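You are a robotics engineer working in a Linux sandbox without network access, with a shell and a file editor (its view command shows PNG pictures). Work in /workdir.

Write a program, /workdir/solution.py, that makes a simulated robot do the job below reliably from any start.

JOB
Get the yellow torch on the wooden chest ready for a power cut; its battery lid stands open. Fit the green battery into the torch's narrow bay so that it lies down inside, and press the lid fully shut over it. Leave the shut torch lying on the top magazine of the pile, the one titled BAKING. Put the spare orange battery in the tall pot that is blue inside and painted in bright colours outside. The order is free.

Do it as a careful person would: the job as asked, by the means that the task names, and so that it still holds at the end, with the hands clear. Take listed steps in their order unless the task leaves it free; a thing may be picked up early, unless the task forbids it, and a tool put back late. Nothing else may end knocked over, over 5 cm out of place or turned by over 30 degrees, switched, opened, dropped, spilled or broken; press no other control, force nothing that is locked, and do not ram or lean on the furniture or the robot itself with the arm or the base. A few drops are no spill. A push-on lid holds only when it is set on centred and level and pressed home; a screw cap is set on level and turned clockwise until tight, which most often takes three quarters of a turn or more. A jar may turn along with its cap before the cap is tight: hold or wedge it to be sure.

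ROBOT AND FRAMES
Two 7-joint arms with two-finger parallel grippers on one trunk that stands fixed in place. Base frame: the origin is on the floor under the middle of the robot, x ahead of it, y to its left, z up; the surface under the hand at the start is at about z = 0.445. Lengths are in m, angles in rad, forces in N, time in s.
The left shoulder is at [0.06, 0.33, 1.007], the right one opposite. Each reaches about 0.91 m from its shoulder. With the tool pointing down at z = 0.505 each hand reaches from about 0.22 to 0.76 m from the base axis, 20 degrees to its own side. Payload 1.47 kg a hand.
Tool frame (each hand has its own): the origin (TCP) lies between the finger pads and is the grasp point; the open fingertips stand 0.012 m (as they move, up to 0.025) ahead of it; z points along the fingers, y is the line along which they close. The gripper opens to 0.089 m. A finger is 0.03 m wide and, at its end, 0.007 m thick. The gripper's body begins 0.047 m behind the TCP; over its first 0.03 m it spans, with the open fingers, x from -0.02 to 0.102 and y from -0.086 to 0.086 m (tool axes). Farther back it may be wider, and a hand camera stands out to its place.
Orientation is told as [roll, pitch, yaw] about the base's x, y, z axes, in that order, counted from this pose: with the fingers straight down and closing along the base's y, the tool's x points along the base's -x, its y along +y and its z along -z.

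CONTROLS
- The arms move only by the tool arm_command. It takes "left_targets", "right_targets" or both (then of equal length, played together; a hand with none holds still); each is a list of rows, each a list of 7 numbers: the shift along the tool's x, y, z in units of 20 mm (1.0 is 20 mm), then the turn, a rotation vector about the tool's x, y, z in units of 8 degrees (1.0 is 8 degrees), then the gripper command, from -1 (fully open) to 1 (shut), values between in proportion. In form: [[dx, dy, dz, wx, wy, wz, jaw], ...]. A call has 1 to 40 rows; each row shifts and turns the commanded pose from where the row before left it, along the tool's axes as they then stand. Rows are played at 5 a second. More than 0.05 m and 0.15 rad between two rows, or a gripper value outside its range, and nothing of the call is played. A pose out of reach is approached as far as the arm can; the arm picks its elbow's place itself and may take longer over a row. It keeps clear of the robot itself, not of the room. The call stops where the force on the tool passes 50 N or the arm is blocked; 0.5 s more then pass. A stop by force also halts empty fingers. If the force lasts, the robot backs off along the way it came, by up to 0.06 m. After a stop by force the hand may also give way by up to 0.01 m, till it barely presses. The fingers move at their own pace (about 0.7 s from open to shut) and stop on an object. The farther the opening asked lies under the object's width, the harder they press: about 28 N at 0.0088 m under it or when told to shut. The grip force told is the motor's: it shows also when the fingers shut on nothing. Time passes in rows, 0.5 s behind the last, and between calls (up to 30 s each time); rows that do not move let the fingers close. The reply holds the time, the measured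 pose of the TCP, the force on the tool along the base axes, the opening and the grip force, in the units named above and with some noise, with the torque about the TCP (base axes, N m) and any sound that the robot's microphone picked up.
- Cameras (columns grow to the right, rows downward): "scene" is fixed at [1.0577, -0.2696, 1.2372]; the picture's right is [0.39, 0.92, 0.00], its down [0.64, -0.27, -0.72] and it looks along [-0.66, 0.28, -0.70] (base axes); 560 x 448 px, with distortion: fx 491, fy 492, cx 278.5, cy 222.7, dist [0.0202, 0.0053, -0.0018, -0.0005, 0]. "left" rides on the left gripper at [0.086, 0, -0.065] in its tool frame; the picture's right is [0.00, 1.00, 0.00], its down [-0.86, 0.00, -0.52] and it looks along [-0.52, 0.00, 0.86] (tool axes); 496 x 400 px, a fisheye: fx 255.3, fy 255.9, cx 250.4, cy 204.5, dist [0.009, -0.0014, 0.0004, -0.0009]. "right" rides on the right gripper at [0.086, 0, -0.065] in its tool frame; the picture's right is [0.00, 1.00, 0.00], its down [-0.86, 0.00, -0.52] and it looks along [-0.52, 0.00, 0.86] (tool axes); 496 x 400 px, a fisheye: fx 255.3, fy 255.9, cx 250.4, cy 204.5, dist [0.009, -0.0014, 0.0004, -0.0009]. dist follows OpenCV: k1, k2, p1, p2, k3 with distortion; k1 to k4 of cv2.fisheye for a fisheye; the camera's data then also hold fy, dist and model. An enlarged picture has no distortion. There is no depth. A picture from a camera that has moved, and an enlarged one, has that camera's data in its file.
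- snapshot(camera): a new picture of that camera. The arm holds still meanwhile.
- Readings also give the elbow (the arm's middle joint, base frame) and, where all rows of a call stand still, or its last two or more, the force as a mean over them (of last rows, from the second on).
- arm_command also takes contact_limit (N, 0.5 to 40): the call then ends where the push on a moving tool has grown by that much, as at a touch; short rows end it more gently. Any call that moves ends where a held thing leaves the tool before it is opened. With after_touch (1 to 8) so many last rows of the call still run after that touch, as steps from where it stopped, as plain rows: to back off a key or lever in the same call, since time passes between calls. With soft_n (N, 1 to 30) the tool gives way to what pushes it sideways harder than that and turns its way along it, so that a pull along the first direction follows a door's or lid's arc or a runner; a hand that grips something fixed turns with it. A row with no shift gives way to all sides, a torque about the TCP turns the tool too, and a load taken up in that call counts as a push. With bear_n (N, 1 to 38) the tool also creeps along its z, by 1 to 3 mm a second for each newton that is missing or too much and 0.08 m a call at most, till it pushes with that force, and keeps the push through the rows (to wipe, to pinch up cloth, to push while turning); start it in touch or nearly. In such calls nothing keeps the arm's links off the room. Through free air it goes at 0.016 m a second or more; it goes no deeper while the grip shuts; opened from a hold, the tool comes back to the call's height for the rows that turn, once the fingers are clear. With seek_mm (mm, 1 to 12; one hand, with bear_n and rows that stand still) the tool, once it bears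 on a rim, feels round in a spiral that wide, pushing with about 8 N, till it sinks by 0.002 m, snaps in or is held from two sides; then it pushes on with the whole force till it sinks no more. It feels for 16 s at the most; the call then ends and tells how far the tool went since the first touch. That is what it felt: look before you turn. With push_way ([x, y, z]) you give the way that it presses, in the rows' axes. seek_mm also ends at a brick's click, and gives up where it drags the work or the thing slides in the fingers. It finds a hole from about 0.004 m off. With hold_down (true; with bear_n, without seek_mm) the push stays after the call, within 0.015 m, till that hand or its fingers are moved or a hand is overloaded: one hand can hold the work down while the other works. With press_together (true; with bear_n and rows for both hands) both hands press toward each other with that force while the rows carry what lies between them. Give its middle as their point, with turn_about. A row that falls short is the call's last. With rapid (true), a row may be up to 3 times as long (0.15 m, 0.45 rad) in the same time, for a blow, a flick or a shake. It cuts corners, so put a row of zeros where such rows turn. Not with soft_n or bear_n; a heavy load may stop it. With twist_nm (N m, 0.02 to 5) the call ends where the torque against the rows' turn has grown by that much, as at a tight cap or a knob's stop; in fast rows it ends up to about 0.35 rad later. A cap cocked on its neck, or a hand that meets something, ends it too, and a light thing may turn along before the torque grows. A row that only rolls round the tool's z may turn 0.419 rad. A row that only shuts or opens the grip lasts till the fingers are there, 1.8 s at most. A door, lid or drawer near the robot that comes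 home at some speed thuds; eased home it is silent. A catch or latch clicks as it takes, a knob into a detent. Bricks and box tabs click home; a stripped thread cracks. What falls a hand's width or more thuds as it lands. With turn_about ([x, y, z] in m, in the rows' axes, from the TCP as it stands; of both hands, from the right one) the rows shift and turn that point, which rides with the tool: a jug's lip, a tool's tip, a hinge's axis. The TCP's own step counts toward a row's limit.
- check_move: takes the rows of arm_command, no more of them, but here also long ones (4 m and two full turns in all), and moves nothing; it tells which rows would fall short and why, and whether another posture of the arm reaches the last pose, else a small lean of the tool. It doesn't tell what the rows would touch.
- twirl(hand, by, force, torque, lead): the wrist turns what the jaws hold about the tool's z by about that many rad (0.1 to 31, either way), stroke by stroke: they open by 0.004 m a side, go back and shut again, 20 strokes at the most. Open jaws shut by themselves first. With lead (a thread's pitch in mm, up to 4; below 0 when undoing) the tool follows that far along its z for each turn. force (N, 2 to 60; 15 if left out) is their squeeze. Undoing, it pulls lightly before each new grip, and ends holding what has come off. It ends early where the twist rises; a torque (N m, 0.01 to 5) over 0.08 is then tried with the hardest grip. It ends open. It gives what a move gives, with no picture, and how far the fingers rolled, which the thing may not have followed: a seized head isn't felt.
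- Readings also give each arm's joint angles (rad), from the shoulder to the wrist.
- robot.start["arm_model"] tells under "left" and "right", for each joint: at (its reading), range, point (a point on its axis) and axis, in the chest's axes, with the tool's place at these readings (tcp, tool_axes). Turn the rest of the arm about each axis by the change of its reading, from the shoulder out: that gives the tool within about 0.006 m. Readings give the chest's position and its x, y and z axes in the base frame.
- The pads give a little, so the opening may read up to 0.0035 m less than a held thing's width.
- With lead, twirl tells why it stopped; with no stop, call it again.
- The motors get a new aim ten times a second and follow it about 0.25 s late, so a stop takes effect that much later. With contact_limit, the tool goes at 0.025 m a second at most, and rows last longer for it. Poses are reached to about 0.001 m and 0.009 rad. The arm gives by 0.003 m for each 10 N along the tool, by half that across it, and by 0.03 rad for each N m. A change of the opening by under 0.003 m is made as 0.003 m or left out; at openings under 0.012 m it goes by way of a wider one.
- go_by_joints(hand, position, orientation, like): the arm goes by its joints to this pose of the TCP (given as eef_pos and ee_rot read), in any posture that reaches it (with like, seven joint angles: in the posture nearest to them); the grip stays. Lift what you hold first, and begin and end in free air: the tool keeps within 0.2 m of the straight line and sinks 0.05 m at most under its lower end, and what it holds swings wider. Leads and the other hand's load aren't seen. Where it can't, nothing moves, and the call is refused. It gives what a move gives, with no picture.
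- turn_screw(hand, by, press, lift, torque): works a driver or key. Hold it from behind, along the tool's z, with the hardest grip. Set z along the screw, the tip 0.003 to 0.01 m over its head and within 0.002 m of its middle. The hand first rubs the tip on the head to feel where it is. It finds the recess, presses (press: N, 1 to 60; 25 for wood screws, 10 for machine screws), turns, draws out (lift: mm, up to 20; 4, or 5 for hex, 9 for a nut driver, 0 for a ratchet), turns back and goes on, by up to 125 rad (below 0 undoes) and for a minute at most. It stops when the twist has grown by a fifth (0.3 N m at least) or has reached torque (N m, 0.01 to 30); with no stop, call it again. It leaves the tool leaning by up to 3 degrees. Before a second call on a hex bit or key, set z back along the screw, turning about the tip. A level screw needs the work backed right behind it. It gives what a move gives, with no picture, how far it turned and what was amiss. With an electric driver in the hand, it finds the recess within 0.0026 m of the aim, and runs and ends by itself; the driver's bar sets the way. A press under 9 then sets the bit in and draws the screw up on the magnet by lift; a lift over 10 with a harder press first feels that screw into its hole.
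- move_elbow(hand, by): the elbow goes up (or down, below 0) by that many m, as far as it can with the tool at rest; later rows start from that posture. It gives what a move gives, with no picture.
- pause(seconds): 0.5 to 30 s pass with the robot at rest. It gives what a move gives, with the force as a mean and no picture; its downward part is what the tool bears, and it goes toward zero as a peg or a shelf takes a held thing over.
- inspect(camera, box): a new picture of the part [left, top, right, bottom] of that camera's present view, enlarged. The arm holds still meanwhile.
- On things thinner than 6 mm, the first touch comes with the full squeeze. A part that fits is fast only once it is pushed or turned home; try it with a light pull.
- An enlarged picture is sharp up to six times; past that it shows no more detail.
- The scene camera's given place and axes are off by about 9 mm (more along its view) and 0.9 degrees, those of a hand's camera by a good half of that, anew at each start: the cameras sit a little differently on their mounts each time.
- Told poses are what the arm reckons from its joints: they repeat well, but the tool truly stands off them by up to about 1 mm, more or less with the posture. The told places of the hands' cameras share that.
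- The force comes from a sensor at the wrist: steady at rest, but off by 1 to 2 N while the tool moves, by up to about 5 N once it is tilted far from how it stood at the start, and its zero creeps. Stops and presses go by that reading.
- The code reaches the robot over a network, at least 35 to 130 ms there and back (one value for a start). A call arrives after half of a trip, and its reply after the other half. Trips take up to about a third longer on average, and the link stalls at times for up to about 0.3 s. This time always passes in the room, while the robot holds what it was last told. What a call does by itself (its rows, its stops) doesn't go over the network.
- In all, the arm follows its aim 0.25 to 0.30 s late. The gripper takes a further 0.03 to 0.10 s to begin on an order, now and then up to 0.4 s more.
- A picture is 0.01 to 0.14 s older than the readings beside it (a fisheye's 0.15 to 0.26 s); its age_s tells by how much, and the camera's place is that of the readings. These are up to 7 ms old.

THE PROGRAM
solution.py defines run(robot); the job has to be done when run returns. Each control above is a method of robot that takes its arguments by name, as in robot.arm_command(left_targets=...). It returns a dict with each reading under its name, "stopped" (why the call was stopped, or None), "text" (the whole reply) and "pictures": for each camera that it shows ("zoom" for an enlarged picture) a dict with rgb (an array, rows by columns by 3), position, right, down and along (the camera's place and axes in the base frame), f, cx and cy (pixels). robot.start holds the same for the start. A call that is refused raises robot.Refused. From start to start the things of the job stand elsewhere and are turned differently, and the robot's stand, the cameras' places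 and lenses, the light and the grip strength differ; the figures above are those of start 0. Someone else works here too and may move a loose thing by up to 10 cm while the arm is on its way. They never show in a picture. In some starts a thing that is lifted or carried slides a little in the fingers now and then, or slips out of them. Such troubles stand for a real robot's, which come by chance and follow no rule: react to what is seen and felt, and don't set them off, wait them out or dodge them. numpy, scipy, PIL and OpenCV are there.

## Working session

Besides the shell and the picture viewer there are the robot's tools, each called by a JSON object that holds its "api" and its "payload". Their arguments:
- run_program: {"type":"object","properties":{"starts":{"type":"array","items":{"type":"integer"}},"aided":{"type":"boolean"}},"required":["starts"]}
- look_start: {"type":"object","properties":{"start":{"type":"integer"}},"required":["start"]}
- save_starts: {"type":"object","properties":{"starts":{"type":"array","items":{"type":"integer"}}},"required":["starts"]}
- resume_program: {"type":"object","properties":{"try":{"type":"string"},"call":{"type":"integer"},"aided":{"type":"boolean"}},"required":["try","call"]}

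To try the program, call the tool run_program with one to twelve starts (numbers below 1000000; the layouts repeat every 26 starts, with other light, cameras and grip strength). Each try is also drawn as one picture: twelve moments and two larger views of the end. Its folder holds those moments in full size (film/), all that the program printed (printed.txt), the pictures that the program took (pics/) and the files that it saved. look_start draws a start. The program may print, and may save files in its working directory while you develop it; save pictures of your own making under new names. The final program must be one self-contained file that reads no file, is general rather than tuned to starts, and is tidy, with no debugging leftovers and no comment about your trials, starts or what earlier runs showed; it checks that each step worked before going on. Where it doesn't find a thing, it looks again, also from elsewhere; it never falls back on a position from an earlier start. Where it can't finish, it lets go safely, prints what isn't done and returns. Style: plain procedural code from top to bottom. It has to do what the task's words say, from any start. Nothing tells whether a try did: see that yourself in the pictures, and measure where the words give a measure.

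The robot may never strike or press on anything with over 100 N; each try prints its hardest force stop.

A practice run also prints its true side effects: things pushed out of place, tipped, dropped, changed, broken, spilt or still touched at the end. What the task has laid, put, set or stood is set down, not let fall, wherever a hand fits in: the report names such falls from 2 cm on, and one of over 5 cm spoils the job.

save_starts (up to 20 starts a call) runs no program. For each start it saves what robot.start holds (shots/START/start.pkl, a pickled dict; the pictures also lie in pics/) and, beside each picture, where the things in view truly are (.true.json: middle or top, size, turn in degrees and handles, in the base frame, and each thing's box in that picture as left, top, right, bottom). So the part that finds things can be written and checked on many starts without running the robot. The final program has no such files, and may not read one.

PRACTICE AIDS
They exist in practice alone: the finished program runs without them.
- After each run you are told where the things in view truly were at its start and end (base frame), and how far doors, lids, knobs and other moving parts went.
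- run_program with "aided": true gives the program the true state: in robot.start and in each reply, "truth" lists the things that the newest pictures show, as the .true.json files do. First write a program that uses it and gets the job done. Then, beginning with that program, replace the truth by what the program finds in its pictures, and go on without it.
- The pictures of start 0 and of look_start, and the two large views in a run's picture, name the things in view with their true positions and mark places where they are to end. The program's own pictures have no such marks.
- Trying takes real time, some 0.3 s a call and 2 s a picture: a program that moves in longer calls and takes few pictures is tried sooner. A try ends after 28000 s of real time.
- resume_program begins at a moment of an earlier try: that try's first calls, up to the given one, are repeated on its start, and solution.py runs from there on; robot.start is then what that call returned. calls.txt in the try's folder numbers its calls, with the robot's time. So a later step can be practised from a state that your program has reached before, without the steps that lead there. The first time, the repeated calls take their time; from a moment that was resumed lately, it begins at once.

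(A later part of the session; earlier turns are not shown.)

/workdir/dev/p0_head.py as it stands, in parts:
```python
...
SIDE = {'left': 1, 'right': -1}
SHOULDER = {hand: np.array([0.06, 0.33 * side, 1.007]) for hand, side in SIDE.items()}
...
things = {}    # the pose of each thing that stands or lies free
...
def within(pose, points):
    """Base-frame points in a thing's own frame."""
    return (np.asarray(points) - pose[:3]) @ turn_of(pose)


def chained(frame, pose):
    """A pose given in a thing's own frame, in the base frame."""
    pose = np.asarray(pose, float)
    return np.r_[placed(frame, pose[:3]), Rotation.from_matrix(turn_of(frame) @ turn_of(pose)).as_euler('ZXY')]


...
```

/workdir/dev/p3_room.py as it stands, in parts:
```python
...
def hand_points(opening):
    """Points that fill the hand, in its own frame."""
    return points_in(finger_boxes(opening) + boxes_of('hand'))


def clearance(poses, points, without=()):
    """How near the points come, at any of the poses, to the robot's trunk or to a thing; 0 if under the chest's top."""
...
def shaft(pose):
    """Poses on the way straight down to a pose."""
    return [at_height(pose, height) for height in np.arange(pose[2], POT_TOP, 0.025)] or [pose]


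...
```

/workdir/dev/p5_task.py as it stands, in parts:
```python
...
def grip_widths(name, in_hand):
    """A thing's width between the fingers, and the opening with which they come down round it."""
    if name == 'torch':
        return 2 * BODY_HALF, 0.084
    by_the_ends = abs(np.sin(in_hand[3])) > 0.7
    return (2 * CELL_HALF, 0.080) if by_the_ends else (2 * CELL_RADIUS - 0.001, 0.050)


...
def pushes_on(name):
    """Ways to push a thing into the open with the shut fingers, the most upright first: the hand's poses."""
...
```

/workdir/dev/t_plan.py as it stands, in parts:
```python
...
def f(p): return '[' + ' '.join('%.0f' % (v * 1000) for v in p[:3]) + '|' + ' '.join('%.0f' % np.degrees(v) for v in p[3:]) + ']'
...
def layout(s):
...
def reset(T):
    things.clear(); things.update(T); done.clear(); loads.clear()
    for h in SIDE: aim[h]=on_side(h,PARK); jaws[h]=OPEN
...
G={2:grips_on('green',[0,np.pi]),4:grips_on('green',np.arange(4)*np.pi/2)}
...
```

```bash
cd /workdir && cat dev/p0_head.py && sed -n 1,330p dev/p5_task.py
```

```text
"""Fit the green battery into the torch, shut the lid, lay the torch on the magazines, pot the spare battery.

A pose is [x, y, z, yaw, roll, pitch] in the base frame. A battery's own x points to its plus end, the torch's
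from its head to the lid's hinge, where the bay is marked plus. A hand at the same yaw lies along the thing,
with its camera over the minus end or the head.
"""
from functools import partial
from itertools import islice, product

import cv2
import numpy as np
from scipy.ndimage import maximum_filter1d
from scipy.optimize import least_squares
from scipy.spatial.transform import Rotation

# The chest's top, the part of it that is searched (x from, x to, y from, y to), and the part that is worked on.
TABLE = 0.445
AREA = (0.20, 0.86, -0.44, 0.56)
MIDDLE, ROOM = (0.50, -0.06), (0.19, 0.26)

# Battery: its radius, half its length, the label's radius, and the edges of the label's two stripes along it.
CELL_RADIUS = 0.0166
CELL_HALF = 0.0305
LABEL_RADIUS = 0.0170
STRIPES = ((-0.0244, -0.0226), (0.0092, 0.0112))

# Torch, measured from the middle of its underside; the tops are those of the fitted battery and the shut lid's tab.
BODY_HALF = 0.0275
BAY_MIDDLE = 0.020
BAY_HALF = (0.033, 0.0197)
RIM = 0.041
SEATED_TOP = 0.0376
TAB_TOP = 0.055
HINGE = np.array([0.061, 0.0, 0.045])
LID_OPEN = np.radians(100)

# Pot and magazine pile.
POT_RADIUS = 0.056
POT_TAPER = 0.133
POT_TOP = TABLE + 0.150
PILE_HALF = (0.145, 0.1075)
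PILE_HEIGHT = 0.0375

# The height of each thing's own origin while it lies on the chest.
REST = {'pile': TABLE + PILE_HEIGHT, 'pot': POT_TOP, 'torch': TABLE,
        'green': TABLE + 0.0157, 'orange': TABLE + 0.0157}
BATTERIES = ('green', 'orange')
LOOSE = ('torch', *BATTERIES)

# The gap kept round a carried thing, and the further room left under it for its sliding down in the fingers.
GAP = 0.018
SAG = {'torch': 0.026, 'green': 0.006, 'orange': 0.006}

# Hands: their side and shoulder, their widest opening and the height at which they clear everything.
SIDE = {'left': 1, 'right': -1}
SHOULDER = {hand: np.array([0.06, 0.33 * side, 1.007]) for hand, side in SIDE.items()}
OPEN = 0.089
HIGH = 0.66

# Where the left hand parks and surveys (x, y, z, yaw), and joint angles with the elbow up and a little out.
# The upper arm leans forward at all of them: upright, it would let the shoulder's joints spin.
PARK = (0.46, 0.53, 0.72, 3.1)
SURVEY = ((0.49, 0.17, 0.76, 0.45), (0.50, 0.0, 0.72, 1.9), (0.56, 0.17, 0.77, 3.5), (0.46, 0.24, 0.71, 4.7))
POSTURE = [-0.7, 0.45, 0.25, 2.2, -0.2, 0.45, 0.0]

# A thing counts as seen from this score on.
SEEN = {'pile': 0.5, 'pot': 0.55, 'torch': 0.66, 'green': 0.66, 'orange': 0.66}

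PARTS = {'orange': 'the orange battery in the pot', 'green': 'the green battery in the bay',
         'lid': 'the lid shut', 'torch': 'the torch on the top magazine'}

now = {}       # the newest readings
aim = {}       # each hand's commanded pose
jaws = {}      # each hand's commanded opening
mounts = {}    # each hand camera's offset from its told place
loads = {}     # for a hand that holds something: its name and its pose in the hand
things = {}    # the pose of each thing that stands or lies free
heard = set()  # the sounds picked up since it was last cleared
done = set()   # the parts of the job that are done


# ---------------------------------------------------------------- geometry

def turn_of(pose):
    return Rotation.from_euler('ZXY', pose[3:]).as_matrix()


def placed(pose, points):
    """Points of a thing's own frame in the base frame."""
    return np.asarray(points) @ turn_of(pose).T + pose[:3]


def within(pose, points):
    """Base-frame points in a thing's own frame."""
    return (np.asarray(points) - pose[:3]) @ turn_of(pose)


def chained(frame, pose):
    """A pose given in a thing's own frame, in the base frame."""
    pose = np.asarray(pose, float)
    return np.r_[placed(frame, pose[:3]), Rotation.from_matrix(turn_of(frame) @ turn_of(pose)).as_euler('ZXY')]


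def relative(frame, pose):
    """A base-frame pose in a thing's own frame."""
    return np.r_[within(frame, pose[:3]), Rotation.from_matrix(turn_of(frame).T @ turn_of(pose)).as_euler('ZXY')]


def inverse(pose):
    return relative(pose, np.zeros(6))


def upright(point, yaw=0.0):
    return np.r_[point, yaw, 0.0, 0.0]


def at_height(pose, height):
    return np.r_[pose[:2], height, pose[3:]]


def apart(first, second):
    """How far two poses lie apart, counting a turn by what it moves a point 5 cm out."""
    change = relative(first, second)
    return np.linalg.norm(change[:3]) + 0.05 * np.linalg.norm(change[3:])


def nearest_turn(angle, reference):
    """The same angle, wound by whole turns to lie nearest the reference."""
    return angle + 2 * np.pi * np.round((reference - angle) / (2 * np.pi))


def lattice(*ranges):
    return np.stack(np.meshgrid(*ranges, indexing='ij'), axis=-1).reshape(-1, len(ranges))


def ring(radius, count=24):
    angles = np.arange(count) * 2 * np.pi / count
    return radius * np.stack([np.cos(angles), np.sin(angles), 0 * angles], axis=1)


def arcs(stations, angles):
    """Points on a battery's skin at stations along it and angles from its top."""
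    x, angle = lattice(stations, angles).T
    return np.stack([x, LABEL_RADIUS * np.sin(angle), LABEL_RADIUS * np.cos(angle)], axis=1)


def on_lid(angle, along, above=0.0, across=0.0):
    """A point of the lid, opened by that angle, in the torch's frame."""
    return HINGE + [above * np.sin(angle) - along * np.cos(angle), across,
                    above * np.cos(angle) + along * np.sin(angle)]


# ---------------------------------------------------------------- carrying

def grip_widths(name, in_hand):
    """A thing's width between the fingers, and the opening with which they come down round it."""
    if name == 'torch':
        return 2 * BODY_HALF, 0.084
    by_the_ends = abs(np.sin(in_hand[3])) > 0.7
    return (2 * CELL_HALF, 0.080) if by_the_ends else (2 * CELL_RADIUS - 0.001, 0.050)


def grips_on(name, turns, lean=35):
    """Ways to take a thing, the most upright first: the thing's pose in the hand, and the hand's pose."""
    if name == 'torch':
        middle, pivot, room, shifts, lifts = 0.008, 0.025, 0.022, [0.0], [0.0, 0.015]
    else:
        middle, pivot, room, shifts, lifts = 0.0, 0.0, 0.0135, [0.0, 0.009, -0.009], [0.0]
    pitches = [pitch for pitch in (0, 6, -6, 12, -12, 22, -22, 35, -35) if abs(pitch) <= lean]
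    ways = lattice(turns, shifts, lifts, np.radians([0, 5, -5, 10, -10, 14, -14, 20, -20]), np.radians(pitches))
    effort = 0.3 * np.abs(np.sin(ways[:, 0])) + np.abs(ways[:, 1:]) @ [30.0, 15.0, 1.0, 1.1]
    grips = []
    for turn, shift, lift, roll, pitch in ways[np.argsort(effort, kind='stable')]:
        hand = np.array([middle, 0, pivot + lift, turn, 0, pitch])
        width = grip_widths(name, hand)[0]
        corner = (width / 2 + 0.009) * abs(np.sin(roll)) + 0.015 * abs(np.sin(pitch)) + shift * np.sin(pitch)
        depth = min(0.011 + pivot / 6, (room - corner) / np.cos(pitch))
        grip = chained(hand, [shift, 0, fingertip(width) - depth, 0, 0, 0])
        if depth > 0.004 + 0.6 * lift:
            grips.append((inverse(grip), chained(np.array([0, pivot * np.sin(roll), 0, 0, roll, 0]), grip)))
    return grips


def plan_carry(robot, name, hands, grips, end_poses, into=None):
    """A way to take a thing to one of the end poses that suit its grip: (hand, pose in the hand, grip, end)."""
    checks = 0
    for margin in (0.012, 0.005):
        for (in_hand, grip), hand in product(grips, hands):
            points = hand_points(grip_widths(name, in_hand)[1])
            start = wound(hand, chained(things[name], grip))
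            if checks > 20 or not workable(hand, start, points, [name], margin):
                continue
            if name == 'torch' and clearance(shaft(start), points_in(boxes_of('hand'))) < 0.005:
                continue
            ends = [wound(hand, end) for end in end_poses(in_hand)]
            ends.sort(key=lambda end: (abs(end[3] - easy_yaw(hand, end)) > 2.4, abs(end[3] - start[3])))
            end = next((end for end in ends if workable(hand, end, points, [name, into], margin)), None)
            if end is not None:
                checks += 1
                if can_work(robot, hand, start, way_over(start, end)):
                    return hand, in_hand, grip, end
    return None


def grasp(robot, hand, name, in_hand, pose):
    """Come down round a thing from just above, shut the fingers on it and lift it clear of its ground."""
    width = grip_widths(name, in_hand)[0]
    if feel_down(robot, hand, pose[2], 5.0) and aim[hand][2] > pose[2] + 0.003:
        raise RuntimeError(f'the fingers met something beside the {name}')
    set_jaws(robot, hand, 0.0)
    if abs(now[hand + '_opening'] - width) > (0.011 if width > 0.05 else 0.006):
        raise RuntimeError(f'the fingers did not close on the {name}')
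    things.pop(name, None)
    loads[hand] = (name, in_hand)
    move(robot, hand, at_height(pose, pose[2] + 0.025), 0.008)


def approach(robot, hand, name, grip, opening):
    """Look at a thing from high up and from close by, and come over a pose in its frame; that pose in the base's."""
    rise(robot, hand)
    jaws[hand] = OPEN
    travel(robot, hand, at_height(chained(things[name], grip), HIGH))
    confirm(look(robot, hand), name, 0.03)

    jaws[hand] = opening
    pose = chained(things[name], grip)
    if not workable(hand, pose, hand_points(opening), [name], 0.002):
        raise RuntimeError(f'the {name} needs another grip where it lies')
    move(robot, hand, at_height(pose, pose[2] + (0.085 if name == 'torch' else 0.06)))
    view = look(robot, hand)
    confirm(view, name, 0.01)
    if name != 'torch':
        close = enlarge(robot, hand, view, placed(things[name], outline(0.042, 0.03)))
        exact = fit_cell(close, things[name], [0.004, 0.004, 0.0005, 0.1, 0.0, 0.0])
        if exact is None:
            raise RuntimeError(f'cannot make out the label of the {name} battery')
        things[name] = at_height(exact, things[name][2])

    pose = chained(things[name], grip)
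    move(robot, hand, at_height(pose, aim[hand][2] - 0.015))
    return pose


def pick_up(robot, hand, name, in_hand, grip):
    grasp(robot, hand, name, in_hand, approach(robot, hand, name, grip, grip_widths(name, in_hand)[1]))


def raised(poses, points):
    """The poses, each lifted until the points clear everything there and at its neighbours."""
    heights = []
    for pose in poses:
        heights.append(pose[2])
        while heights[-1] < 0.75 and clearance([at_height(pose, heights[-1])], points) < GAP:
            heights[-1] += 0.005
    return [at_height(pose, height) for pose, height in zip(poses, maximum_filter1d(heights, 3))]


def carry_low(robot, hand, end):
    """Carry the load to a pose, or as near over it as is free, by the lowest way, so that it cannot fall far."""
    name, in_hand = loads[hand]
    start = aim[hand]
    sagging = placed(in_hand - [0, 0, SAG[name], 0, 0, 0], points_in(boxes_of(name)))
    points = np.vstack([hand_points(grip_widths(name, in_hand)[0]), sagging])
    sideways = np.array([end[1] - start[1], start[0] - end[0], 0, 0, 0, 0])
    count = int(min(max(np.linalg.norm(sideways) / 0.016, abs(end[3] - start[3]) / 0.15), 32)) + 3
    ways = []
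    for bend in (0.0, 0.25, -0.25, 0.5, -0.5):
        line = np.linspace(start, end, count) + np.outer(np.sin(np.linspace(0, np.pi, count)), bend * sideways)
        way = raised([at_height(pose, REST[name] + GAP + SAG[name] - in_hand[2]) for pose in line], points)
        ways.append((np.mean(way, axis=0)[2] + 0.03 * abs(bend), way))
    for _, way in sorted(ways, key=lambda option: option[0]):
        way = [at_height(start, max(start[2], way[0][2])), *way[1:], at_height(end, max(end[2], way[-1][2]))]
        if can_follow(robot, hand, way):
            return follow(robot, hand, way, 0.025)
    return travel(robot, hand, end)


def let_go(robot, hand, opening):
    """Open the fingers and draw the hand straight up."""
    loads.pop(hand, None)
    set_jaws(robot, hand, opening)
    move(robot, hand, at_height(aim[hand], aim[hand][2] + 0.04), 0.01)
    rise(robot, hand)


def put_down(robot, hand, end):
    """Carry the load to where the hand's pose is end, lower it until it rests there and let go."""
    name, in_hand = loads[hand]
    carry_low(robot, hand, at_height(end, end[2] + 0.025))
    if not feel_down(robot, hand, end[2] - 0.025, 6.0, 0.002):
        raise RuntimeError(f'nothing to set the {name} on')
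    let_go(robot, hand, grip_widths(name, in_hand)[1])
    things[name] = chained(end, in_hand)


def turned(point, yaw=0.0):
    """Twelve level poses at a point, turned every way from a yaw on."""
    return [upright(point, yaw + turn) for turn in np.arange(12) * np.pi / 6]


def holding(goals, in_hand):
    """The hand's poses that bring a thing, held so, to each of the goals."""
    return [chained(goal, inverse(in_hand)) for goal in goals]


def free_spots(name, near):
    """Points of the chest's middle, nearest first, where a thing can lie well apart from all others."""
    spots = lattice(np.arange(0.38, 0.67, 0.02), np.arange(-0.26, 0.17, 0.02), [REST[name]])
    room = 0.11 if name == 'torch' else 0.075
    for spot in spots[np.argsort(np.linalg.norm(spots[:, :2] - near, axis=1))]:
        if clearance([upright(spot)], np.array([[0, 0, 0.02], [0, 0, 0.12]]), [name]) > room:
            yield spot


def pushes_on(name):
    """Ways to push a thing into the open with the shut fingers, the most upright first: the hand's poses."""
    pose, body = things[name], points_in(boxes_of(name))
    lanes = []
    for heading, aside in lattice(np.arange(16) * np.pi / 8, [0.0, 0.012, -0.012]):
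        lane = chained(upright([*pose[:2], TABLE + 0.014], heading), [0, aside, 0, 0, 0, 0])
        track = [pose + np.r_[step * turn_of(lane)[:, 0], 0, 0, 0] for step in np.linspace(0.01, 0.07, 4)]
        if clearance(track, 0.5 * body, [name]) > 0.002 and (np.abs(track[-1][:2] - MIDDLE) < ROOM).all():
            skin = within(lane, placed(pose, body))
            behind = skin[np.abs(skin[:, 1]) < 0.018, 0].min() - 0.023
            lanes.append((abs(aside) - clearance(track[-1:], body, [name]), lane, behind))
    tilts = sorted(lattice(*[np.radians(range(-45, 46, 15))] * 2), key=np.linalg.norm)
    for tilt, (_, lane, behind), turn in product(tilts, sorted(lanes, key=lambda option: option[0]), (0.0, np.pi)):
        tips = [chained(lane, [behind + step, 0, 0, turn, *tilt]) for step in np.linspace(0, 0.08, 4)]
        yield [chained(tip, [0, 0, fingertip(0.0), 0, 0, 0]) for tip in tips]


def push_clear(robot, name):
    """Push a thing that lies too close to something for the fingers into the open."""
    points = hand_points(0.0)
    for poses, hand in product(pushes_on(name), ('right', 'left')):
        if not all(workable(hand, pose, points, [name] * bool(k), 0.004) for k, pose in enumerate(poses)):
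            continue
        start = wound(hand, poses[0])
        end = np.r_[poses[-1][:3], start[3:]]
        if can_work(robot, hand, start, [end]):
            rise(robot, hand)
            jaws[hand] = 0.0
            travel(robot, hand, at_height(start, HIGH))
            if not feel_down(robot, hand, start[2], 5.0, 0.01):
                play(robot, hand, [end], 0.004, contact_limit=5.0)
            return rise(robot, hand)


def drags_on(name):
    """Ways to drag a thing lengthwise with the shut fingertips on its top: (hand, first pose, last pose)."""
    pose, body = things[name], points_in(boxes_of(name))
    top, stations = (0.049, [0.01, 0.04]) if name == 'torch' else (CELL_RADIUS, [0.0, 0.02, -0.02])
    for length, hand in product((0.08, -0.08, 0.13, -0.13), SIDE):
        shift = np.r_[length * turn_of(pose)[:, 0], 0, 0, 0]
        if bearing(hand, pose + shift)[0] > 0.71 or clearance([pose + shift], body + [0, 0, 0.002], [name]) < 0.02:
            continue
        for lean, turn, station in product(np.radians([25, 38]), np.radians([90, -90, 180]), stations):
            touch = placed(pose, [station, 0, top])
            leaning = np.r_[touch, bearing(hand, touch)[1], 0, -lean]
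            start = wound(hand, chained(leaning, [0.015 - 0.008 * abs(np.sin(turn)), 0, fingertip(0.0), turn, 0, 0]))
            if name != 'torch' or clearance(shaft(at_height(start, start[2] + 0.01)), hand_points(0.0)) > 0.004:
                yield hand, start, start + shift


def drag_in(robot, name):
    """Drag a thing nearer, with the fingertips on its top or in its empty bay; False if there is no way to."""
    for hand, start, end in drags_on(name):
        if not all(workable(hand, pose, hand_points(0.0), [name], 0.005) for pose in (start, end)):
            continue
        if can_work(robot, hand, start, [end]):
            touch = approach(robot, hand, name, relative(things[name], start), 0.03)
            set_jaws(robot, hand, 0.0)
            feel_down(robot, hand, touch[2] - 0.016, 3.0, 0.003)
            pressed = at_height(aim[hand], aim[hand][2] - 0.002)
            play(robot, hand, [pressed, pressed + end - start], 0.004, contact_limit=25.0)
            rise(robot, hand)
            return True
    return False


def make_takeable(robot, name):
    """Shift a thing that no grip can take where it lies, or else the torch that is in the way."""
    far_out = min(bearing(hand, things[name])[0] for hand in SIDE) > 0.71
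    if far_out and drag_in(robot, name):
        return
    to_torch = clearance([things[name]], points_in(boxes_of(name)), set(things) - {'torch'})
    if name != 'torch' and to_torch < (0.12 if far_out else 0.02):
        relay(robot, 'torch', partial(hands_at, margin=0.02))
    elif not over_pile(things[name][:3]):
        push_clear(robot, name)


def relay(robot, name, suits):
    """Move a thing to a free spot where it lies as suits the next step."""
    grips = grips_on(name, np.arange(0, 4, 2 if name == 'torch' else 1) * np.pi / 2, 22 if name == 'torch' else 35)
    spots = free_spots(name, MIDDLE if name == 'torch' else things[name][:2])
    choices = filter(None, ([goal for goal in turned(spot) if suits(goal)] for spot in spots))
    for goals in islice(choices, 0, 40, 8):
        plan = plan_carry(robot, name, ['right', 'left'], grips, partial(holding, goals))
        if plan:
            hand, in_hand, grip, end = plan
            pick_up(robot, hand, name, in_hand, grip)
            return put_down(robot, hand, end)
    make_takeable(robot, name)
    raise RuntimeError(f'the {name} lay where the fingers could not take it')


def lay_down(robot, name, standing):
    """Take a battery that stands on end with a leaning hand, and lean the other way to lay it on the chest."""
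    grips = [(in_hand, grip) for in_hand, grip in grips_on(name, [0.0]) if grip[5] < -0.5]
    goals = [goal for spot in islice(free_spots(name, standing[:2]), 0, 30, 10) for goal in turned(spot)]
    for yaw in np.radians([180, 135, 225, 90, 270, 45, 315, 0]):
        things[name] = standing + [0, 0, 0, yaw, 0, 0]
        plan = plan_carry(robot, name, ['right', 'left'], grips, partial(holding, goals))
        pose = things.pop(name)
        if plan:
            hand, in_hand, grip, end = plan
            start = wound(hand, chained(pose, grip))
            rise(robot, hand)
            jaws[hand] = 0.065
            travel(robot, hand, at_height(start, start[2] + 0.06))
            grasp(robot, hand, name, in_hand, start)
            return put_down(robot, hand, end)


def need(robot, *names):
    """Survey the chest, from more and more places, until the places of these things are known."""
    missing = [name for name in names if name not in things]
    views = []
    for hand, shift in (('right', (0, 0, 0, 0)), ('left', (0, 0, 0, 0)),
                        ('right', (0.05, 0.1, -0.05, 0.4)), ('right', (-0.03, -0.1, -0.05, -0.3))):
        if missing:
            views += survey(robot, hand, shift)
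            missing = note_things(missing, views)
    if not missing:
        return
    standing = standing_battery(views) if missing[-1] in BATTERIES else None
    if standing is None:
        raise RuntimeError('cannot see: ' + ', '.join(missing))
    lay_down(robot, missing[-1], standing)
    raise RuntimeError('a battery stood on end')


def fetch(robot, name, hands, grips, end_poses, into):
    """Pick a thing up for one of the end poses, first moving it to a better place if need be; (hand, end)."""
    plan = plan_carry(robot, name, hands, grips, end_poses, into)
    if plan is None:
        in_hand, grip = grips[0]
        points = hand_points(grip_widths(name, in_hand)[1])
        takers = [hand for hand in hands if any(in_reach(hand, end, 0.005) for end in end_poses(in_hand))] or hands
        relay(robot, name,
              lambda goal: any(workable(hand, chained(goal, grip), points, [name], 0.02) for hand in takers))
        plan = plan_carry(robot, name, hands, grips, end_poses, into)
    if plan is None:
        raise RuntimeError(f'no way to take the {name}')
    hand, in_hand, grip, end = plan
    pick_up(robot, hand, name, in_hand, grip)
    return hand, end


# ---------------------------------------------------------------- the spare battery

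def pot_holds_orange(robot, hand, yaw):
    """Look straight down into the pot for the orange label."""
    make_way(robot, hand)
    jaws[hand] = OPEN
    travel(robot, hand, chained(upright([*things['pot'][:2], HIGH], yaw), [0.06, 0, 0, 0, 0, 0]))
    view = look(robot, hand)
    confirm(view, 'pot', 0.02)
    floor = placed(at_height(things['pot'], TABLE + 0.03), lattice(*[np.linspace(-0.02, 0.02, 21)] * 2, [0.0]))
    red, _, blue = np.float32(sample(view['rgb'], view, floor[None])[0]).T
    return np.mean(red > 1.5 * blue + 10) > 0.08


def pot_orange(robot):
    """Lower the orange battery into the pot as far as the hand goes, and let it go there."""
    need(robot, 'pot')
    if 'orange' not in things and pot_holds_orange(robot, 'right', np.pi):
        return
    need(robot, 'orange')
```

```bash
cd /workdir && sed -n 330,760p dev/p5_task.py
```

```text
    need(robot, 'orange')
    hand, end = fetch(robot, 'orange', ['right', 'left'], grips_on('orange', [0.0, np.pi]),
                      lambda in_hand: turned([*things['pot'][:2], POT_TOP - 0.026]), 'pot')
    carry_low(robot, hand, at_height(end, HIGH + 0.01))
    confirm(look(robot, hand), 'pot', 0.02)
    move(robot, hand, upright([*things['pot'][:2], POT_TOP + 0.05], end[3]))
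    if feel_down(robot, hand, end[2], 3.0) and aim[hand][2] > POT_TOP - 0.015:
        raise RuntimeError('the hand met the rim of the pot')
    let_go(robot, hand, 0.038)
    if not pot_holds_orange(robot, hand, end[3]):
        raise RuntimeError('the orange battery is not in the pot')


# ---------------------------------------------------------------- the torch

def over_bay(torch, height, station=BAY_MIDDLE):
    """The level pose at a station along the torch and a height over its underside."""
    return chained(torch, [station, 0, height, 0, 0, 0])


def lid_sweep(torch):
    """Hand poses in which the shut fingers sweep the lid from behind its open place to nearly shut."""
    edges = [on_lid(LID_OPEN, 0.056, 0.025)]
    edges += [on_lid(angle, 0.056, 0.008) for angle in np.radians(range(100, 15, -12))]
    return [chained(torch, upright(edge + [0.015, 0, fingertip(0.0)])) for edge in edges]


def hands_at(torch, margin):
    """The hands that have reach and room to fit the battery and shut the lid with the torch lying so."""
    poses = [over_bay(torch, 0.055), lid_sweep(torch)[0], over_bay(torch, 0.07, 0.0)]
    points = hand_points(0.04)
    return [hand for hand in ('right', 'left')
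            if all(workable(hand, pose, points, ['torch', 'green'], margin) for pose in poses)]


def come_over_torch(robot, margin=0.004):
    """Bring a hand over the torch, which is first moved if none can work on it; the hand and its view."""
    need(robot, 'torch')
    if not hands_at(things['torch'], margin):
        relay(robot, 'torch', partial(hands_at, margin=0.02))
    hand = hands_at(things['torch'], margin)[0]
    make_way(robot, hand)
    jaws[hand] = OPEN
    travel(robot, hand, at_height(over_bay(things['torch'], 0.0, 0.035), HIGH))
    view = look(robot, hand)
    confirm(view, 'torch', 0.02)
    return hand, view


def green_on_torch(robot, hand, view):
    """The green battery's pose in the torch's frame, from a view from above; None if it is not on the torch."""
    close = enlarge(robot, hand, view, placed(over_bay(things['torch'], RIM, 0.01), outline(0.06, 0.045)))
    top = placed(things['torch'], lattice(np.linspace(-0.05, 0.07, 49), np.linspace(-0.025, 0.025, 21), [RIM + 0.015]))
    green = sample(close['maps']['green'], close, top[None])[0]
    if green.mean() < 0.03:
        things['torch'] = at_height(fit_bay(close, things['torch']), things['torch'][2])
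        return None
    label = np.average(top, axis=0, weights=green) - [0, 0, 0.01]
    for turn, pitch in lattice(np.radians(sorted(range(-180, 180, 15), key=abs)), np.radians([0, 40, -40])):
        guess = chained(np.r_[label, things['torch'][3] + turn, 0, pitch], [-np.mean(STRIPES), 0, 0, 0, 0, 0])
        cell = fit_cell(close, guess, [0.004, 0.004, 0.012, 0.1, 0.0, 0.2])
        if cell is not None:
            return relative(things['torch'], cell)
    raise RuntimeError('cannot make out how the green battery lies on the torch')


def lies_true(cell):
    """Whether a battery with this pose in the torch's frame lies along the bay and level in its mouth or deeper."""
    off = np.abs(placed(cell, [[CELL_HALF, 0, 0], [-CELL_HALF, 0, 0]]) - [BAY_MIDDLE, 0, cell[2]]).max(axis=0)
    return (off < [CELL_HALF + 0.006, 0.006, 0.004]).all()


def lift_off_torch(robot, hand, cell):
    """Take the battery, lying askew with this pose in the torch's frame, by its upper end and lay it on the chest."""
    axis = turn_of(cell)[:, 0]
    heading = np.arctan2(axis[1], axis[0])
    point = placed(cell, [np.clip(-0.05 * np.sin(cell[5]), -0.02, 0.02), 0, 0])
    pose = upright(point, (heading + np.pi / 4) % (np.pi / 2) - np.pi / 4)
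    width, jaws[hand] = grip_widths('green', relative(pose, cell))
    pose[2] = max(point[2] - 0.011, RIM + 0.001) + fingertip(width)
    in_hand, pose = relative(pose, cell), chained(things['torch'], pose)
    move(robot, hand, at_height(pose, pose[2] + 0.06))
    now.update(robot.pause(seconds=0.6))
    empty = push_on(hand)
    grasp(robot, hand, 'green', in_hand, pose)
    now.update(robot.pause(seconds=0.6))
    if empty - push_on(hand) > 1.85:
        feel_down(robot, hand, pose[2], 6.0, 0.002)
        let_go(robot, hand, grip_widths('green', in_hand)[1])
        raise RuntimeError('the torch comes up with the battery')
    move(robot, hand, at_height(pose, pose[2] + 0.05), 0.008)
    clear_hands(robot)


def set_in_bay(robot):
    """Set the green battery, plus end to the hinge, into the mouth of the bay."""
    need(robot, 'green')
    mouth = RIM + CELL_RADIUS
    hand, _ = fetch(robot, 'green', hands_at(things['torch'], 0.004), grips_on('green', [0.0], 12),
                    lambda in_hand: holding([over_bay(things['torch'], mouth - 0.005)], in_hand), 'torch')
    torch = things['torch']
    for go, height, last in ((carry_low, mouth + 0.09, 0.03), (move, mouth + 0.025, 0.002)):
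        go(robot, hand, wound(hand, *holding([over_bay(torch, height)], loads[hand][1])))
        view = look(robot, hand)
        cell = chained(measured(hand), loads[hand][1])
        both = [placed(cell, points_in(boxes_of('green'))), placed(over_bay(torch, RIM, 0.0), outline(0.02, 0.03))]
        close = enlarge(robot, hand, view, np.vstack(both))
        torch = fit_bay(close, torch, last)
        cell = fit_cell(close, cell, [0.004, 0.001, 0.003, 0.01, 0.0, 0.08])
        if cell is None:
            raise RuntimeError('the green battery has shifted in the fingers')
        loads[hand] = ('green', relative(measured(hand), cell))
    things['torch'] = at_height(torch, things['torch'][2])

    station = BAY_MIDDLE
    for _ in range(4):
        above, inside = holding([over_bay(torch, mouth + step, station) for step in (0.004, -0.006)], loads[hand][1])
        settle(robot, hand, above)
        middle = over_bay(torch, RIM, station)[:3]
        force, torque = push_on(hand), torque_about(hand, middle)
        feel_down(robot, hand, max(inside[2], torch[2] + RIM + fingertip(2 * CELL_RADIUS)), 15.0, 0.002)
        lever = (torque - torque_about(hand, middle)) @ turn_of(torch)[:, 1] / max(push_on(hand) - force, 7.0)
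        if abs(lever) < 0.015:
            return let_go(robot, hand, 0.042)
        move(robot, hand, at_height(aim[hand], above[2]))
        station -= 0.0025 * np.sign(lever)
    raise RuntimeError('an end of the green battery keeps landing on the rim of the bay')


def press(robot, hand, station, height, is_home):
    """Press with the shut fingers on the torch, harder until is_home(gap); the gap left over the height expected."""
    target = over_bay(things['torch'], height + fingertip(0.0), station)
    set_jaws(robot, hand, 0.0)
    move(robot, hand, at_height(target, target[2] + 0.045))
    feel_down(robot, hand, target[2] - 0.004, 4.0, 0.003)
    for force in (20.0, 30.0, 40.0):
        feel_down(robot, hand, target[2] - 0.02, np.clip(force - push_on(hand), 2.0, 40.0), 0.0012)
        gap = measured(hand)[2] - target[2]
        if is_home(gap):
            break
    rise(robot, hand)
    return gap


def fit_green(robot):
    """Get the green battery into the bay and push it down until it lies on the bay's floor."""
    hand, view = come_over_torch(robot, 0.012)
    cell = green_on_torch(robot, hand, view)
    if cell is None:
        set_in_bay(robot)
        hand, view = come_over_torch(robot)
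        cell = green_on_torch(robot, hand, view)
    if cell is None:
        raise RuntimeError('the green battery is not in the bay')
    if not lies_true(cell):
        lift_off_torch(robot, hand, cell)
        raise RuntimeError('the green battery lay askew on the torch')
    if abs(press(robot, hand, BAY_MIDDLE, SEATED_TOP, lambda gap: gap < 0.001)) > 0.003:
        raise RuntimeError('the green battery does not go down into the bay')


def shut_lid(robot):
    """Sweep the lid down and press on its tab until it clicks."""
    hand, _ = come_over_torch(robot)
    sweep = [unwound(hand, pose) for pose in lid_sweep(things['torch'])]
    set_jaws(robot, hand, 0.0)
    follow(robot, hand, [at_height(sweep[0], aim[hand][2]), sweep[0]], 0.02)
    swept = play(robot, hand, sweep[1:], 0.005, contact_limit=12.0)
    rise(robot, hand)
    if not swept:
        raise RuntimeError('the lid does not come down')

    hand, _ = come_over_torch(robot)
    heard.clear()
    gap = press(robot, hand, 0.001, TAB_TOP, lambda gap: 'click' in heard)
    if 'click' not in heard and abs(gap) > 0.003:
        raise RuntimeError('the lid does not click shut')


def lay_torch(robot):
    """Lay the shut torch on the middle of the top magazine; it crosses the edge end first, so that it cannot topple."""
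    need(robot, 'pile', 'torch')
    pile = things['pile']
    edge = np.argmax(np.abs(within(pile, things['torch'][:3])[:2]) / PILE_HALF)
    hand, end = fetch(robot, 'torch', ['left', 'right'], grips_on('torch', [0.0, np.pi], 22),
                      partial(holding, turned(pile[:3], pile[3])[3 * edge::6]), 'pile')
    if not over_pile(aim[hand][:3]):
        line = np.linspace(aim[hand][:3], at_height(end, aim[hand][2])[:3], 20)
        carry_low(robot, hand, np.r_[line[over_pile(line, 0.10).argmax()], end[3:]])
    put_down(robot, hand, end)
    jaws[hand] = OPEN
    move(robot, hand, at_height(aim[hand], HIGH + 0.04))
    view = look(robot, hand)
    note_things(['pile'], [view])
    confirm(view, 'torch', 0.04)
    if not over_pile(things['torch'][:3], -0.06):
        raise RuntimeError('the torch is not on the middle of the magazine')


# ---------------------------------------------------------------- the job

def survey_chest(robot):
    """Learn how both hand cameras sit and where everything is."""
    note_things(REST, survey(robot, 'left') + survey(robot, 'right'))
    need(robot, *REST)


def clear_hands(robot):
    """Set down what a hand still holds on a free spot, open the fingers and raise the hands."""
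    for hand in SIDE:
        if hand in loads and push_on(hand) < 5.0:
            name, in_hand = loads[hand]
            lowest = placed(chained(aim[hand], in_hand), points_in(boxes_of(name)))[:, 2].min()
            height = TABLE + aim[hand][2] - lowest
            ends = (np.r_[spot[:2], height, aim[hand][3] + turn, aim[hand][4:]]
                    for spot in free_spots(name, aim[hand][:2]) for turn in (0.0, 0.8, -0.8))
            put_down(robot, hand, next((end for end in ends if workable(hand, end, hand_points(OPEN), [], 0.012)),
                                       at_height(aim[hand], height)))
        elif aim[hand][2] < HIGH - 0.03:
            let_go(robot, hand, jaws[hand] or np.clip(now[hand + '_opening'] + 0.02, 0.05, OPEN))


def park_hands(robot):
    clear_hands(robot)
    for hand in SIDE:
        park(robot, hand)


def take_stock(robot):
    """After a setback, free the hands and see anew where the loose things are."""
    park_hands(robot)
    before = {name: pose for name, pose in things.items() if name != 'pile'}
    missing = note_things(before, survey(robot, 'right'))
    for name, pose in before.items():
        if name in missing and name in BATTERIES:
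            del things[name]
        elif apart(pose, things[name]) < 0.02:
            things[name] = pose


def attempt(robot, step, tries=12):
    """Try a step until it works, taking stock after each setback; False if it never does."""
    for trial in range(tries):
        try:
            if trial or loads:
                take_stock(robot)
            step(robot)
            return True
        except (RuntimeError, robot.Refused) as setback:
            print(f'{step.__name__}: {setback}')
    return False


def run(robot):
    for state in (mounts, loads, things, done, heard):
        state.clear()
    now.update(robot.start)
    for hand in SIDE:
        aim[hand], jaws[hand] = measured(hand), OPEN

    attempt(robot, survey_chest, 3)
    if len(mounts) == len(SIDE):
        if attempt(robot, pot_orange):
            done.add('orange')
        for part, step in (('green', fit_green), ('lid', shut_lid), ('torch', lay_torch)):
            if not attempt(robot, step):
                break
            done.add(part)
    attempt(robot, park_hands, 3)

    left_over = [text for part, text in PARTS.items() if part not in done]
    print('Not done: ' + '; '.join(left_over) if left_over else 'The job is done.')
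```

{"api": "save_starts", "payload": {"starts": [13,14,15,16,17,18,19,20,21,22,23,24,25]}}

```text
shots/13: start.pkl, pics/000_scene.true.json, pics/000_right.true.json, pics/000_left.true.json
shots/14: start.pkl, pics/000_scene.true.json, pics/000_right.true.json, pics/000_left.true.json
shots/15: start.pkl, pics/000_scene.true.json, pics/000_right.true.json, pics/000_left.true.json
shots/16: start.pkl, pics/000_scene.true.json, pics/000_right.true.json, pics/000_left.true.json
shots/17: start.pkl, pics/000_scene.true.json, pics/000_right.true.json, pics/000_left.true.json
shots/18: start.pkl, pics/000_scene.true.json, pics/000_right.true.json, pics/000_left.true.json
shots/19: start.pkl, pics/000_scene.true.json, pics/000_right.true.json, pics/000_left.true.json
shots/20: start.pkl, pics/000_scene.true.json, pics/000_right.true.json, pics/000_left.true.json
shots/21: start.pkl, pics/000_scene.true.json, pics/000_right.true.json, pics/000_left.true.json
shots/22: start.pkl, pics/000_scene.true.json, pics/000_right.true.json, pics/000_left.true.json
shots/23: start.pkl, pics/000_scene.true.json, pics/000_right.true.json, pics/000_left.true.json
shots/24: start.pkl, pics/000_scene.true.json, pics/000_right.true.json, pics/000_left.true.json
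shots/25: start.pkl, pics/000_scene.true.json, pics/000_right.true.json, pics/000_left.true.json
```

{"api": "look_start", "payload": {"start": 24}}

```text
clock: 0.0
left_eef_pos: [0.6189, 0.1657, 0.8718]
left_ee_rot: [0.0, 0.0, 0.002]
left_ft_force: [0.0, 0.0, 0.0]
left_ft_torque: [0.0, 0.0, 0.0]
left_opening: 0.0888
left_finger_force: 0.1
left_joint angles: [-0.223, 0.552, 0.62, 1.681, -0.365, 1.026, -2.621]
left_elbow: [0.2521, 0.343, 1.2341]
right_eef_pos: [0.5591, -0.2657, 0.9075]
right_ee_rot: [0.0, 0.0, 0.002]
right_ft_force: [0.0, 0.0, 0.0]
right_ft_torque: [0.0, 0.0, 0.0]
right_opening: 0.0888
right_finger_force: 0.0
right_joint angles: [-1.014, 0.49, 1.285, 1.983, -0.539, 1.077, -2.63]
right_elbow: [0.1831, -0.4319, 1.258]
chest position: [-0.0001, 0.0001, 1.0071]
chest axes: [[1.0, 0.0004, 0.0], [-0.0004, 1.0, 0.0], [0.0, 0.0, 1.0]]
pictures: runs/042_start24/pics/000_scene.png, runs/042_start24/pics/000_right.png, runs/042_start24/pics/000_left.png
```

View /workdir/runs/042_start24/pics/000_scene.png

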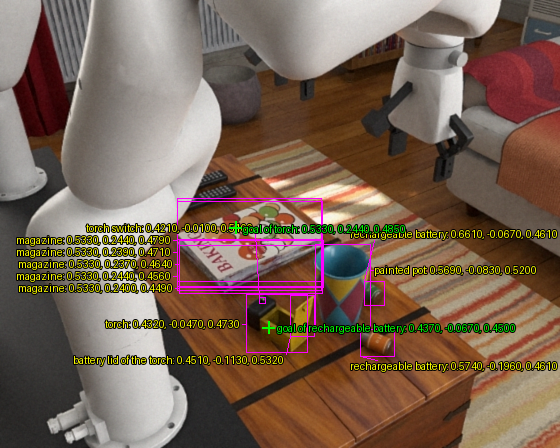

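```bash
cd /workdir && cat > /tmp/t24.py <<'E'
import sys; sys.path.insert(0,'/workdir/dev')
from t_plan import *
import t_plan
t_plan.can_work=lambda *a: True
for s in range(26):
    try: T=layout(s)
    except Exception as e: print(s,'none',e); continue
    print(s,{k:f(v)[:-5] for k,v in T.items()})
E
python /tmp/t24.py
```

```text
0 {'orange': '[690 -61 461|-44', 'torch': '[471 49 445|-24', 'pile': '[519 294 482|181', 'green': '[596 -106 461|154', 'pot': '[458 -235 595|185'}
1 {'orange': '[639 -116 461|210', 'torch': '[509 -30 445|185', 'pile': '[435 355 482|181', 'green': '[593 103 461|200', 'pot': '[382 -243 595|127'}
2 {'orange': '[616 -262 461|228', 'torch': '[307 -58 445|222', 'pile': '[435 198 482|181', 'green': '[523 -157 461|-7', 'pot': '[349 -289 595|13'}
3 {'orange': '[551 -36 461|188', 'torch': '[500 111 445|170', 'pile': '[535 364 482|181', 'green': '[584 -165 461|-77', 'pot': '[457 -181 595|94'}
4 {'orange': '[582 -124 461|-1', 'torch': '[501 30 445|229', 'pile': '[524 294 482|181', 'green': '[551 -204 461|59', 'pot': '[304 46 595|2'}
5 {'orange': '[674 -307 461|30', 'torch': '[514 -91 445|16', 'pile': '[545 194 482|181', 'green': '[516 -243 461|205', 'pot': '[313 -183 595|241'}
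6 {'orange': '[541 -237 461|172', 'torch': '[369 13 445|-31', 'pile': '[477 244 482|181', 'green': '[512 -103 461|113', 'pot': '[335 -163 595|211'}
7 {'orange': '[607 -115 461|157', 'torch': '[444 15 445|105', 'pile': '[535 305 482|181', 'green': '[452 -292 461|248', 'pot': '[633 -236 595|-22'}
8 {'orange': '[520 -205 461|73', 'torch': '[704 -106 445|-79', 'pile': '[485 265 482|181', 'green': '[642 -2 461|-18', 'pot': '[385 -21 595|120'}
9 {'orange': '[714 -212 461|-54', 'torch': '[586 -78 445|172', 'pile': '[447 194 482|181', 'green': '[596 -301 461|4', 'pot': '[350 -88 595|7'}
10 {'orange': '[535 -227 461|-39', 'torch': '[569 -89 445|16', 'pile': '[535 166 482|181', 'green': '[719 -144 461|-35', 'pot': '[414 -181 595|182'}
11 {'orange': '[653 -135 461|239', 'torch': '[457 -180 445|72', 'pile': '[369 194 482|181', 'green': '[639 -279 461|191', 'pot': '[293 -127 595|204'}
12 {'orange': '[642 -120 461|227', 'torch': '[534 55 445|99', 'pile': '[485 358 482|181', 'green': '[470 -209 461|-40', 'pot': '[380 -23 595|-49'}
13 {'orange': '[538 4 461|78', 'torch': '[300 29 445|-57', 'pile': '[400 244 482|181', 'green': '[690 -179 461|229', 'pot': '[350 -162 595|-27'}
14 {'orange': '[461 -87 461|135', 'torch': '[569 59 445|214', 'pile': '[435 347 482|181', 'green': '[404 -184 461|202', 'pot': '[312 -6 595|189'}
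15 {'orange': '[668 -162 461|-77', 'torch': '[647 17 445|258', 'pile': '[387 244 482|181', 'green': '[588 -213 461|253', 'pot': '[479 -32 595|260'}
16 {'orange': '[724 -204 461|-10', 'torch': '[560 -17 445|26', 'pile': '[485 292 482|181', 'green': '[696 -278 461|34', 'pot': '[393 -31 595|138'}
17 {'orange': '[710 -48 461|102', 'torch': '[498 -56 445|83', 'pile': '[407 194 482|181', 'green': '[691 -224 461|99', 'pot': '[369 -252 595|77'}
18 {'orange': '[678 -61 461|35', 'torch': '[567 -242 445|-5', 'pile': '[485 260 482|181', 'green': '[342 -160 461|65', 'pot': '[345 -318 595|204'}
19 {'orange': '[727 48 461|40', 'torch': '[580 61 445|253', 'pile': '[455 294 482|181', 'green': '[534 -204 461|-52', 'pot': '[375 52 595|149'}
20 {'orange': '[696 -150 461|219', 'torch': '[458 -27 445|2', 'pile': '[535 298 482|181', 'green': '[582 -264 461|213', 'pot': '[504 -162 595|-1'}
21 {'orange': '[573 -84 461|198', 'torch': '[500 25 445|81', 'pile': '[530 294 482|181', 'green': '[710 7 461|224', 'pot': '[537 -218 595|85'}
22 {'orange': '[540 -260 461|-70', 'torch': '[617 -50 445|-63', 'pile': '[535 168 482|181', 'green': '[474 -153 461|167', 'pot': '[417 -252 595|265'}
23 {'orange': '[655 -210 461|79', 'torch': '[526 -50 445|181', 'pile': '[587 244 482|181', 'green': '[646 -99 461|134', 'pot': '[540 -266 595|105'}
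24 {'orange': '[661 -67 461|95', 'torch': '[432 -47 445|-74', 'pile': '[533 244 482|181', 'green': '[574 -196 461|114', 'pot': '[569 -83 595|92'}
25 {'orange': '[648 34 461|-51', 'torch': '[449 97 445|79', 'pile': '[485 344 482|181', 'green': '[641 -190 461|80', 'pot': '[376 -194 595|39'}
```

```bash
cd /workdir && cat > /tmp/t24.py <<'E'
import sys; sys.path.insert(0,'/workdir/dev')
from t_plan import *
import t_plan
t_plan.can_work=lambda *a: True
T=layout(24); T['green'],T['orange']=T['orange'],T['green']; T.pop('orange'); reset(T)
def slack(hand,pose):
    x,y,z=within(pose,SHOULDER[hand]); return 0.646-np.hypot(np.hypot(x,y)-0.076,z-0.247)
rows=[]
for in_hand,grip in G[4]:
    st=chained(things['green'],grip); pts=hand_points(grip_widths('green',in_hand)[1])
    c=clearance(shaft(st),pts,['green']); r=max(slack(h,st) for h in SIDE)
    rows.append((min(c,2*r),c,r,f(grip),f(st)))
for r in sorted(rows,reverse=True)[:15]: print('%.4f c %.4f reach %.4f'%r[:3],r[3],r[4])
print(len(rows))
n=0
pts=hand_points(0.0); best=[]
for poses in pushes_on('green'):
    n+=1
    c=min(clearance(shaft(p),pts,['green']*bool(k)) for k,p in enumerate(poses)); r=max(min(slack(h,p) for p in poses) for h in SIDE)
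    best.append((min(c,2*r),c,r,f(poses[0]),f(poses[-1])))
print(n)
for r in sorted(best,reverse=True)[:15]: print('%.4f c %.4f reach %.4f'%r[:3],r[3],r[4])
E
time python /tmp/t24.py
```

```text
0.0000 c 0.0000 reach 0.0640 [0 8 12|90 0 35] [653 -68 473|-175 0 35]
0.0000 c 0.0000 reach 0.0640 [0 8 12|-90 0 -35] [653 -68 473|5 0 -35]
0.0000 c 0.0000 reach 0.0614 [-0 1 15|-90 0 -40] [660 -67 476|5 0 -40]
0.0000 c 0.0000 reach 0.0614 [-0 1 15|90 0 40] [660 -67 476|-175 0 40]
0.0000 c 0.0000 reach 0.0611 [0 1 18|90 0 32] [660 -67 479|-175 0 32]
0.0000 c 0.0000 reach 0.0611 [0 1 18|-90 0 -32] [660 -67 479|5 0 -32]
0.0000 c 0.0000 reach 0.0603 [0 7 14|90 0 27] [654 -68 475|-175 0 27]
0.0000 c 0.0000 reach 0.0603 [0 7 14|-90 0 -27] [654 -68 475|5 0 -27]
0.0000 c 0.0000 reach 0.0588 [0 14 11|90 0 22] [647 -68 472|-175 0 22]
0.0000 c 0.0000 reach 0.0588 [0 14 11|-90 0 -22] [647 -68 472|5 0 -22]
0.0000 c 0.0000 reach 0.0571 [7 7 20|180 20 6] [653 -61 480|-85 20 6]
0.0000 c 0.0000 reach 0.0571 [7 7 20|-0 -20 -6] [653 -61 480|95 -20 -6]
0.0000 c 0.0000 reach 0.0571 [-0 -2 13|90 0 35] [663 -67 474|-175 0 35]
0.0000 c 0.0000 reach 0.0571 [-0 -2 13|-90 0 -35] [663 -67 474|5 0 -35]
0.0000 c 0.0000 reach 0.0568 [-9 7 18|180 20 0] [655 -77 479|-85 20 0]
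484
2058
0.0000 c 0.0000 reach 0.0808 [653 -122 476|-68 45 -15] [622 -48 476|-68 45 -15]
0.0000 c 0.0000 reach 0.0808 [653 -122 476|112 -45 15] [622 -48 476|112 -45 15]
0.0000 c 0.0000 reach 0.0807 [658 -133 476|-68 45 15] [627 -59 476|-68 45 15]
0.0000 c 0.0000 reach 0.0807 [658 -133 476|112 -45 -15] [627 -59 476|112 -45 -15]
0.0000 c 0.0000 reach 0.0801 [659 -126 480|-68 30 -0] [629 -52 480|-68 30 -0]
0.0000 c 0.0000 reach 0.0801 [659 -126 480|112 -30 0] [629 -52 480|112 -30 0]
0.0000 c 0.0000 reach 0.0780 [615 -31 476|-67 45 15] [646 -105 476|-67 45 15]
0.0000 c 0.0000 reach 0.0780 [615 -31 476|113 -45 -15] [646 -105 476|113 -45 -15]
0.0000 c 0.0000 reach 0.0780 [617 -23 480|-67 30 -0] [647 -97 480|-67 30 -0]
0.0000 c 0.0000 reach 0.0780 [617 -23 480|113 -30 0] [647 -97 480|113 -30 0]
0.0000 c 0.0000 reach 0.0779 [610 -19 476|-67 45 -15] [641 -93 476|-67 45 -15]
0.0000 c 0.0000 reach 0.0779 [610 -19 476|112 -45 15] [641 -93 476|112 -45 15]
0.0000 c 0.0000 reach 0.0766 [620 -29 479|113 -30 -15] [650 -103 479|113 -30 -15]
0.0000 c 0.0000 reach 0.0766 [620 -29 479|-67 30 15] [650 -103 479|-67 30 15]
0.0000 c 0.0000 reach 0.0744 [655 -128 476|112 -45 0] [624 -54 476|112 -45 0]
real	0m15.893s
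user	0m16.045s
sys	0m0.040s
```

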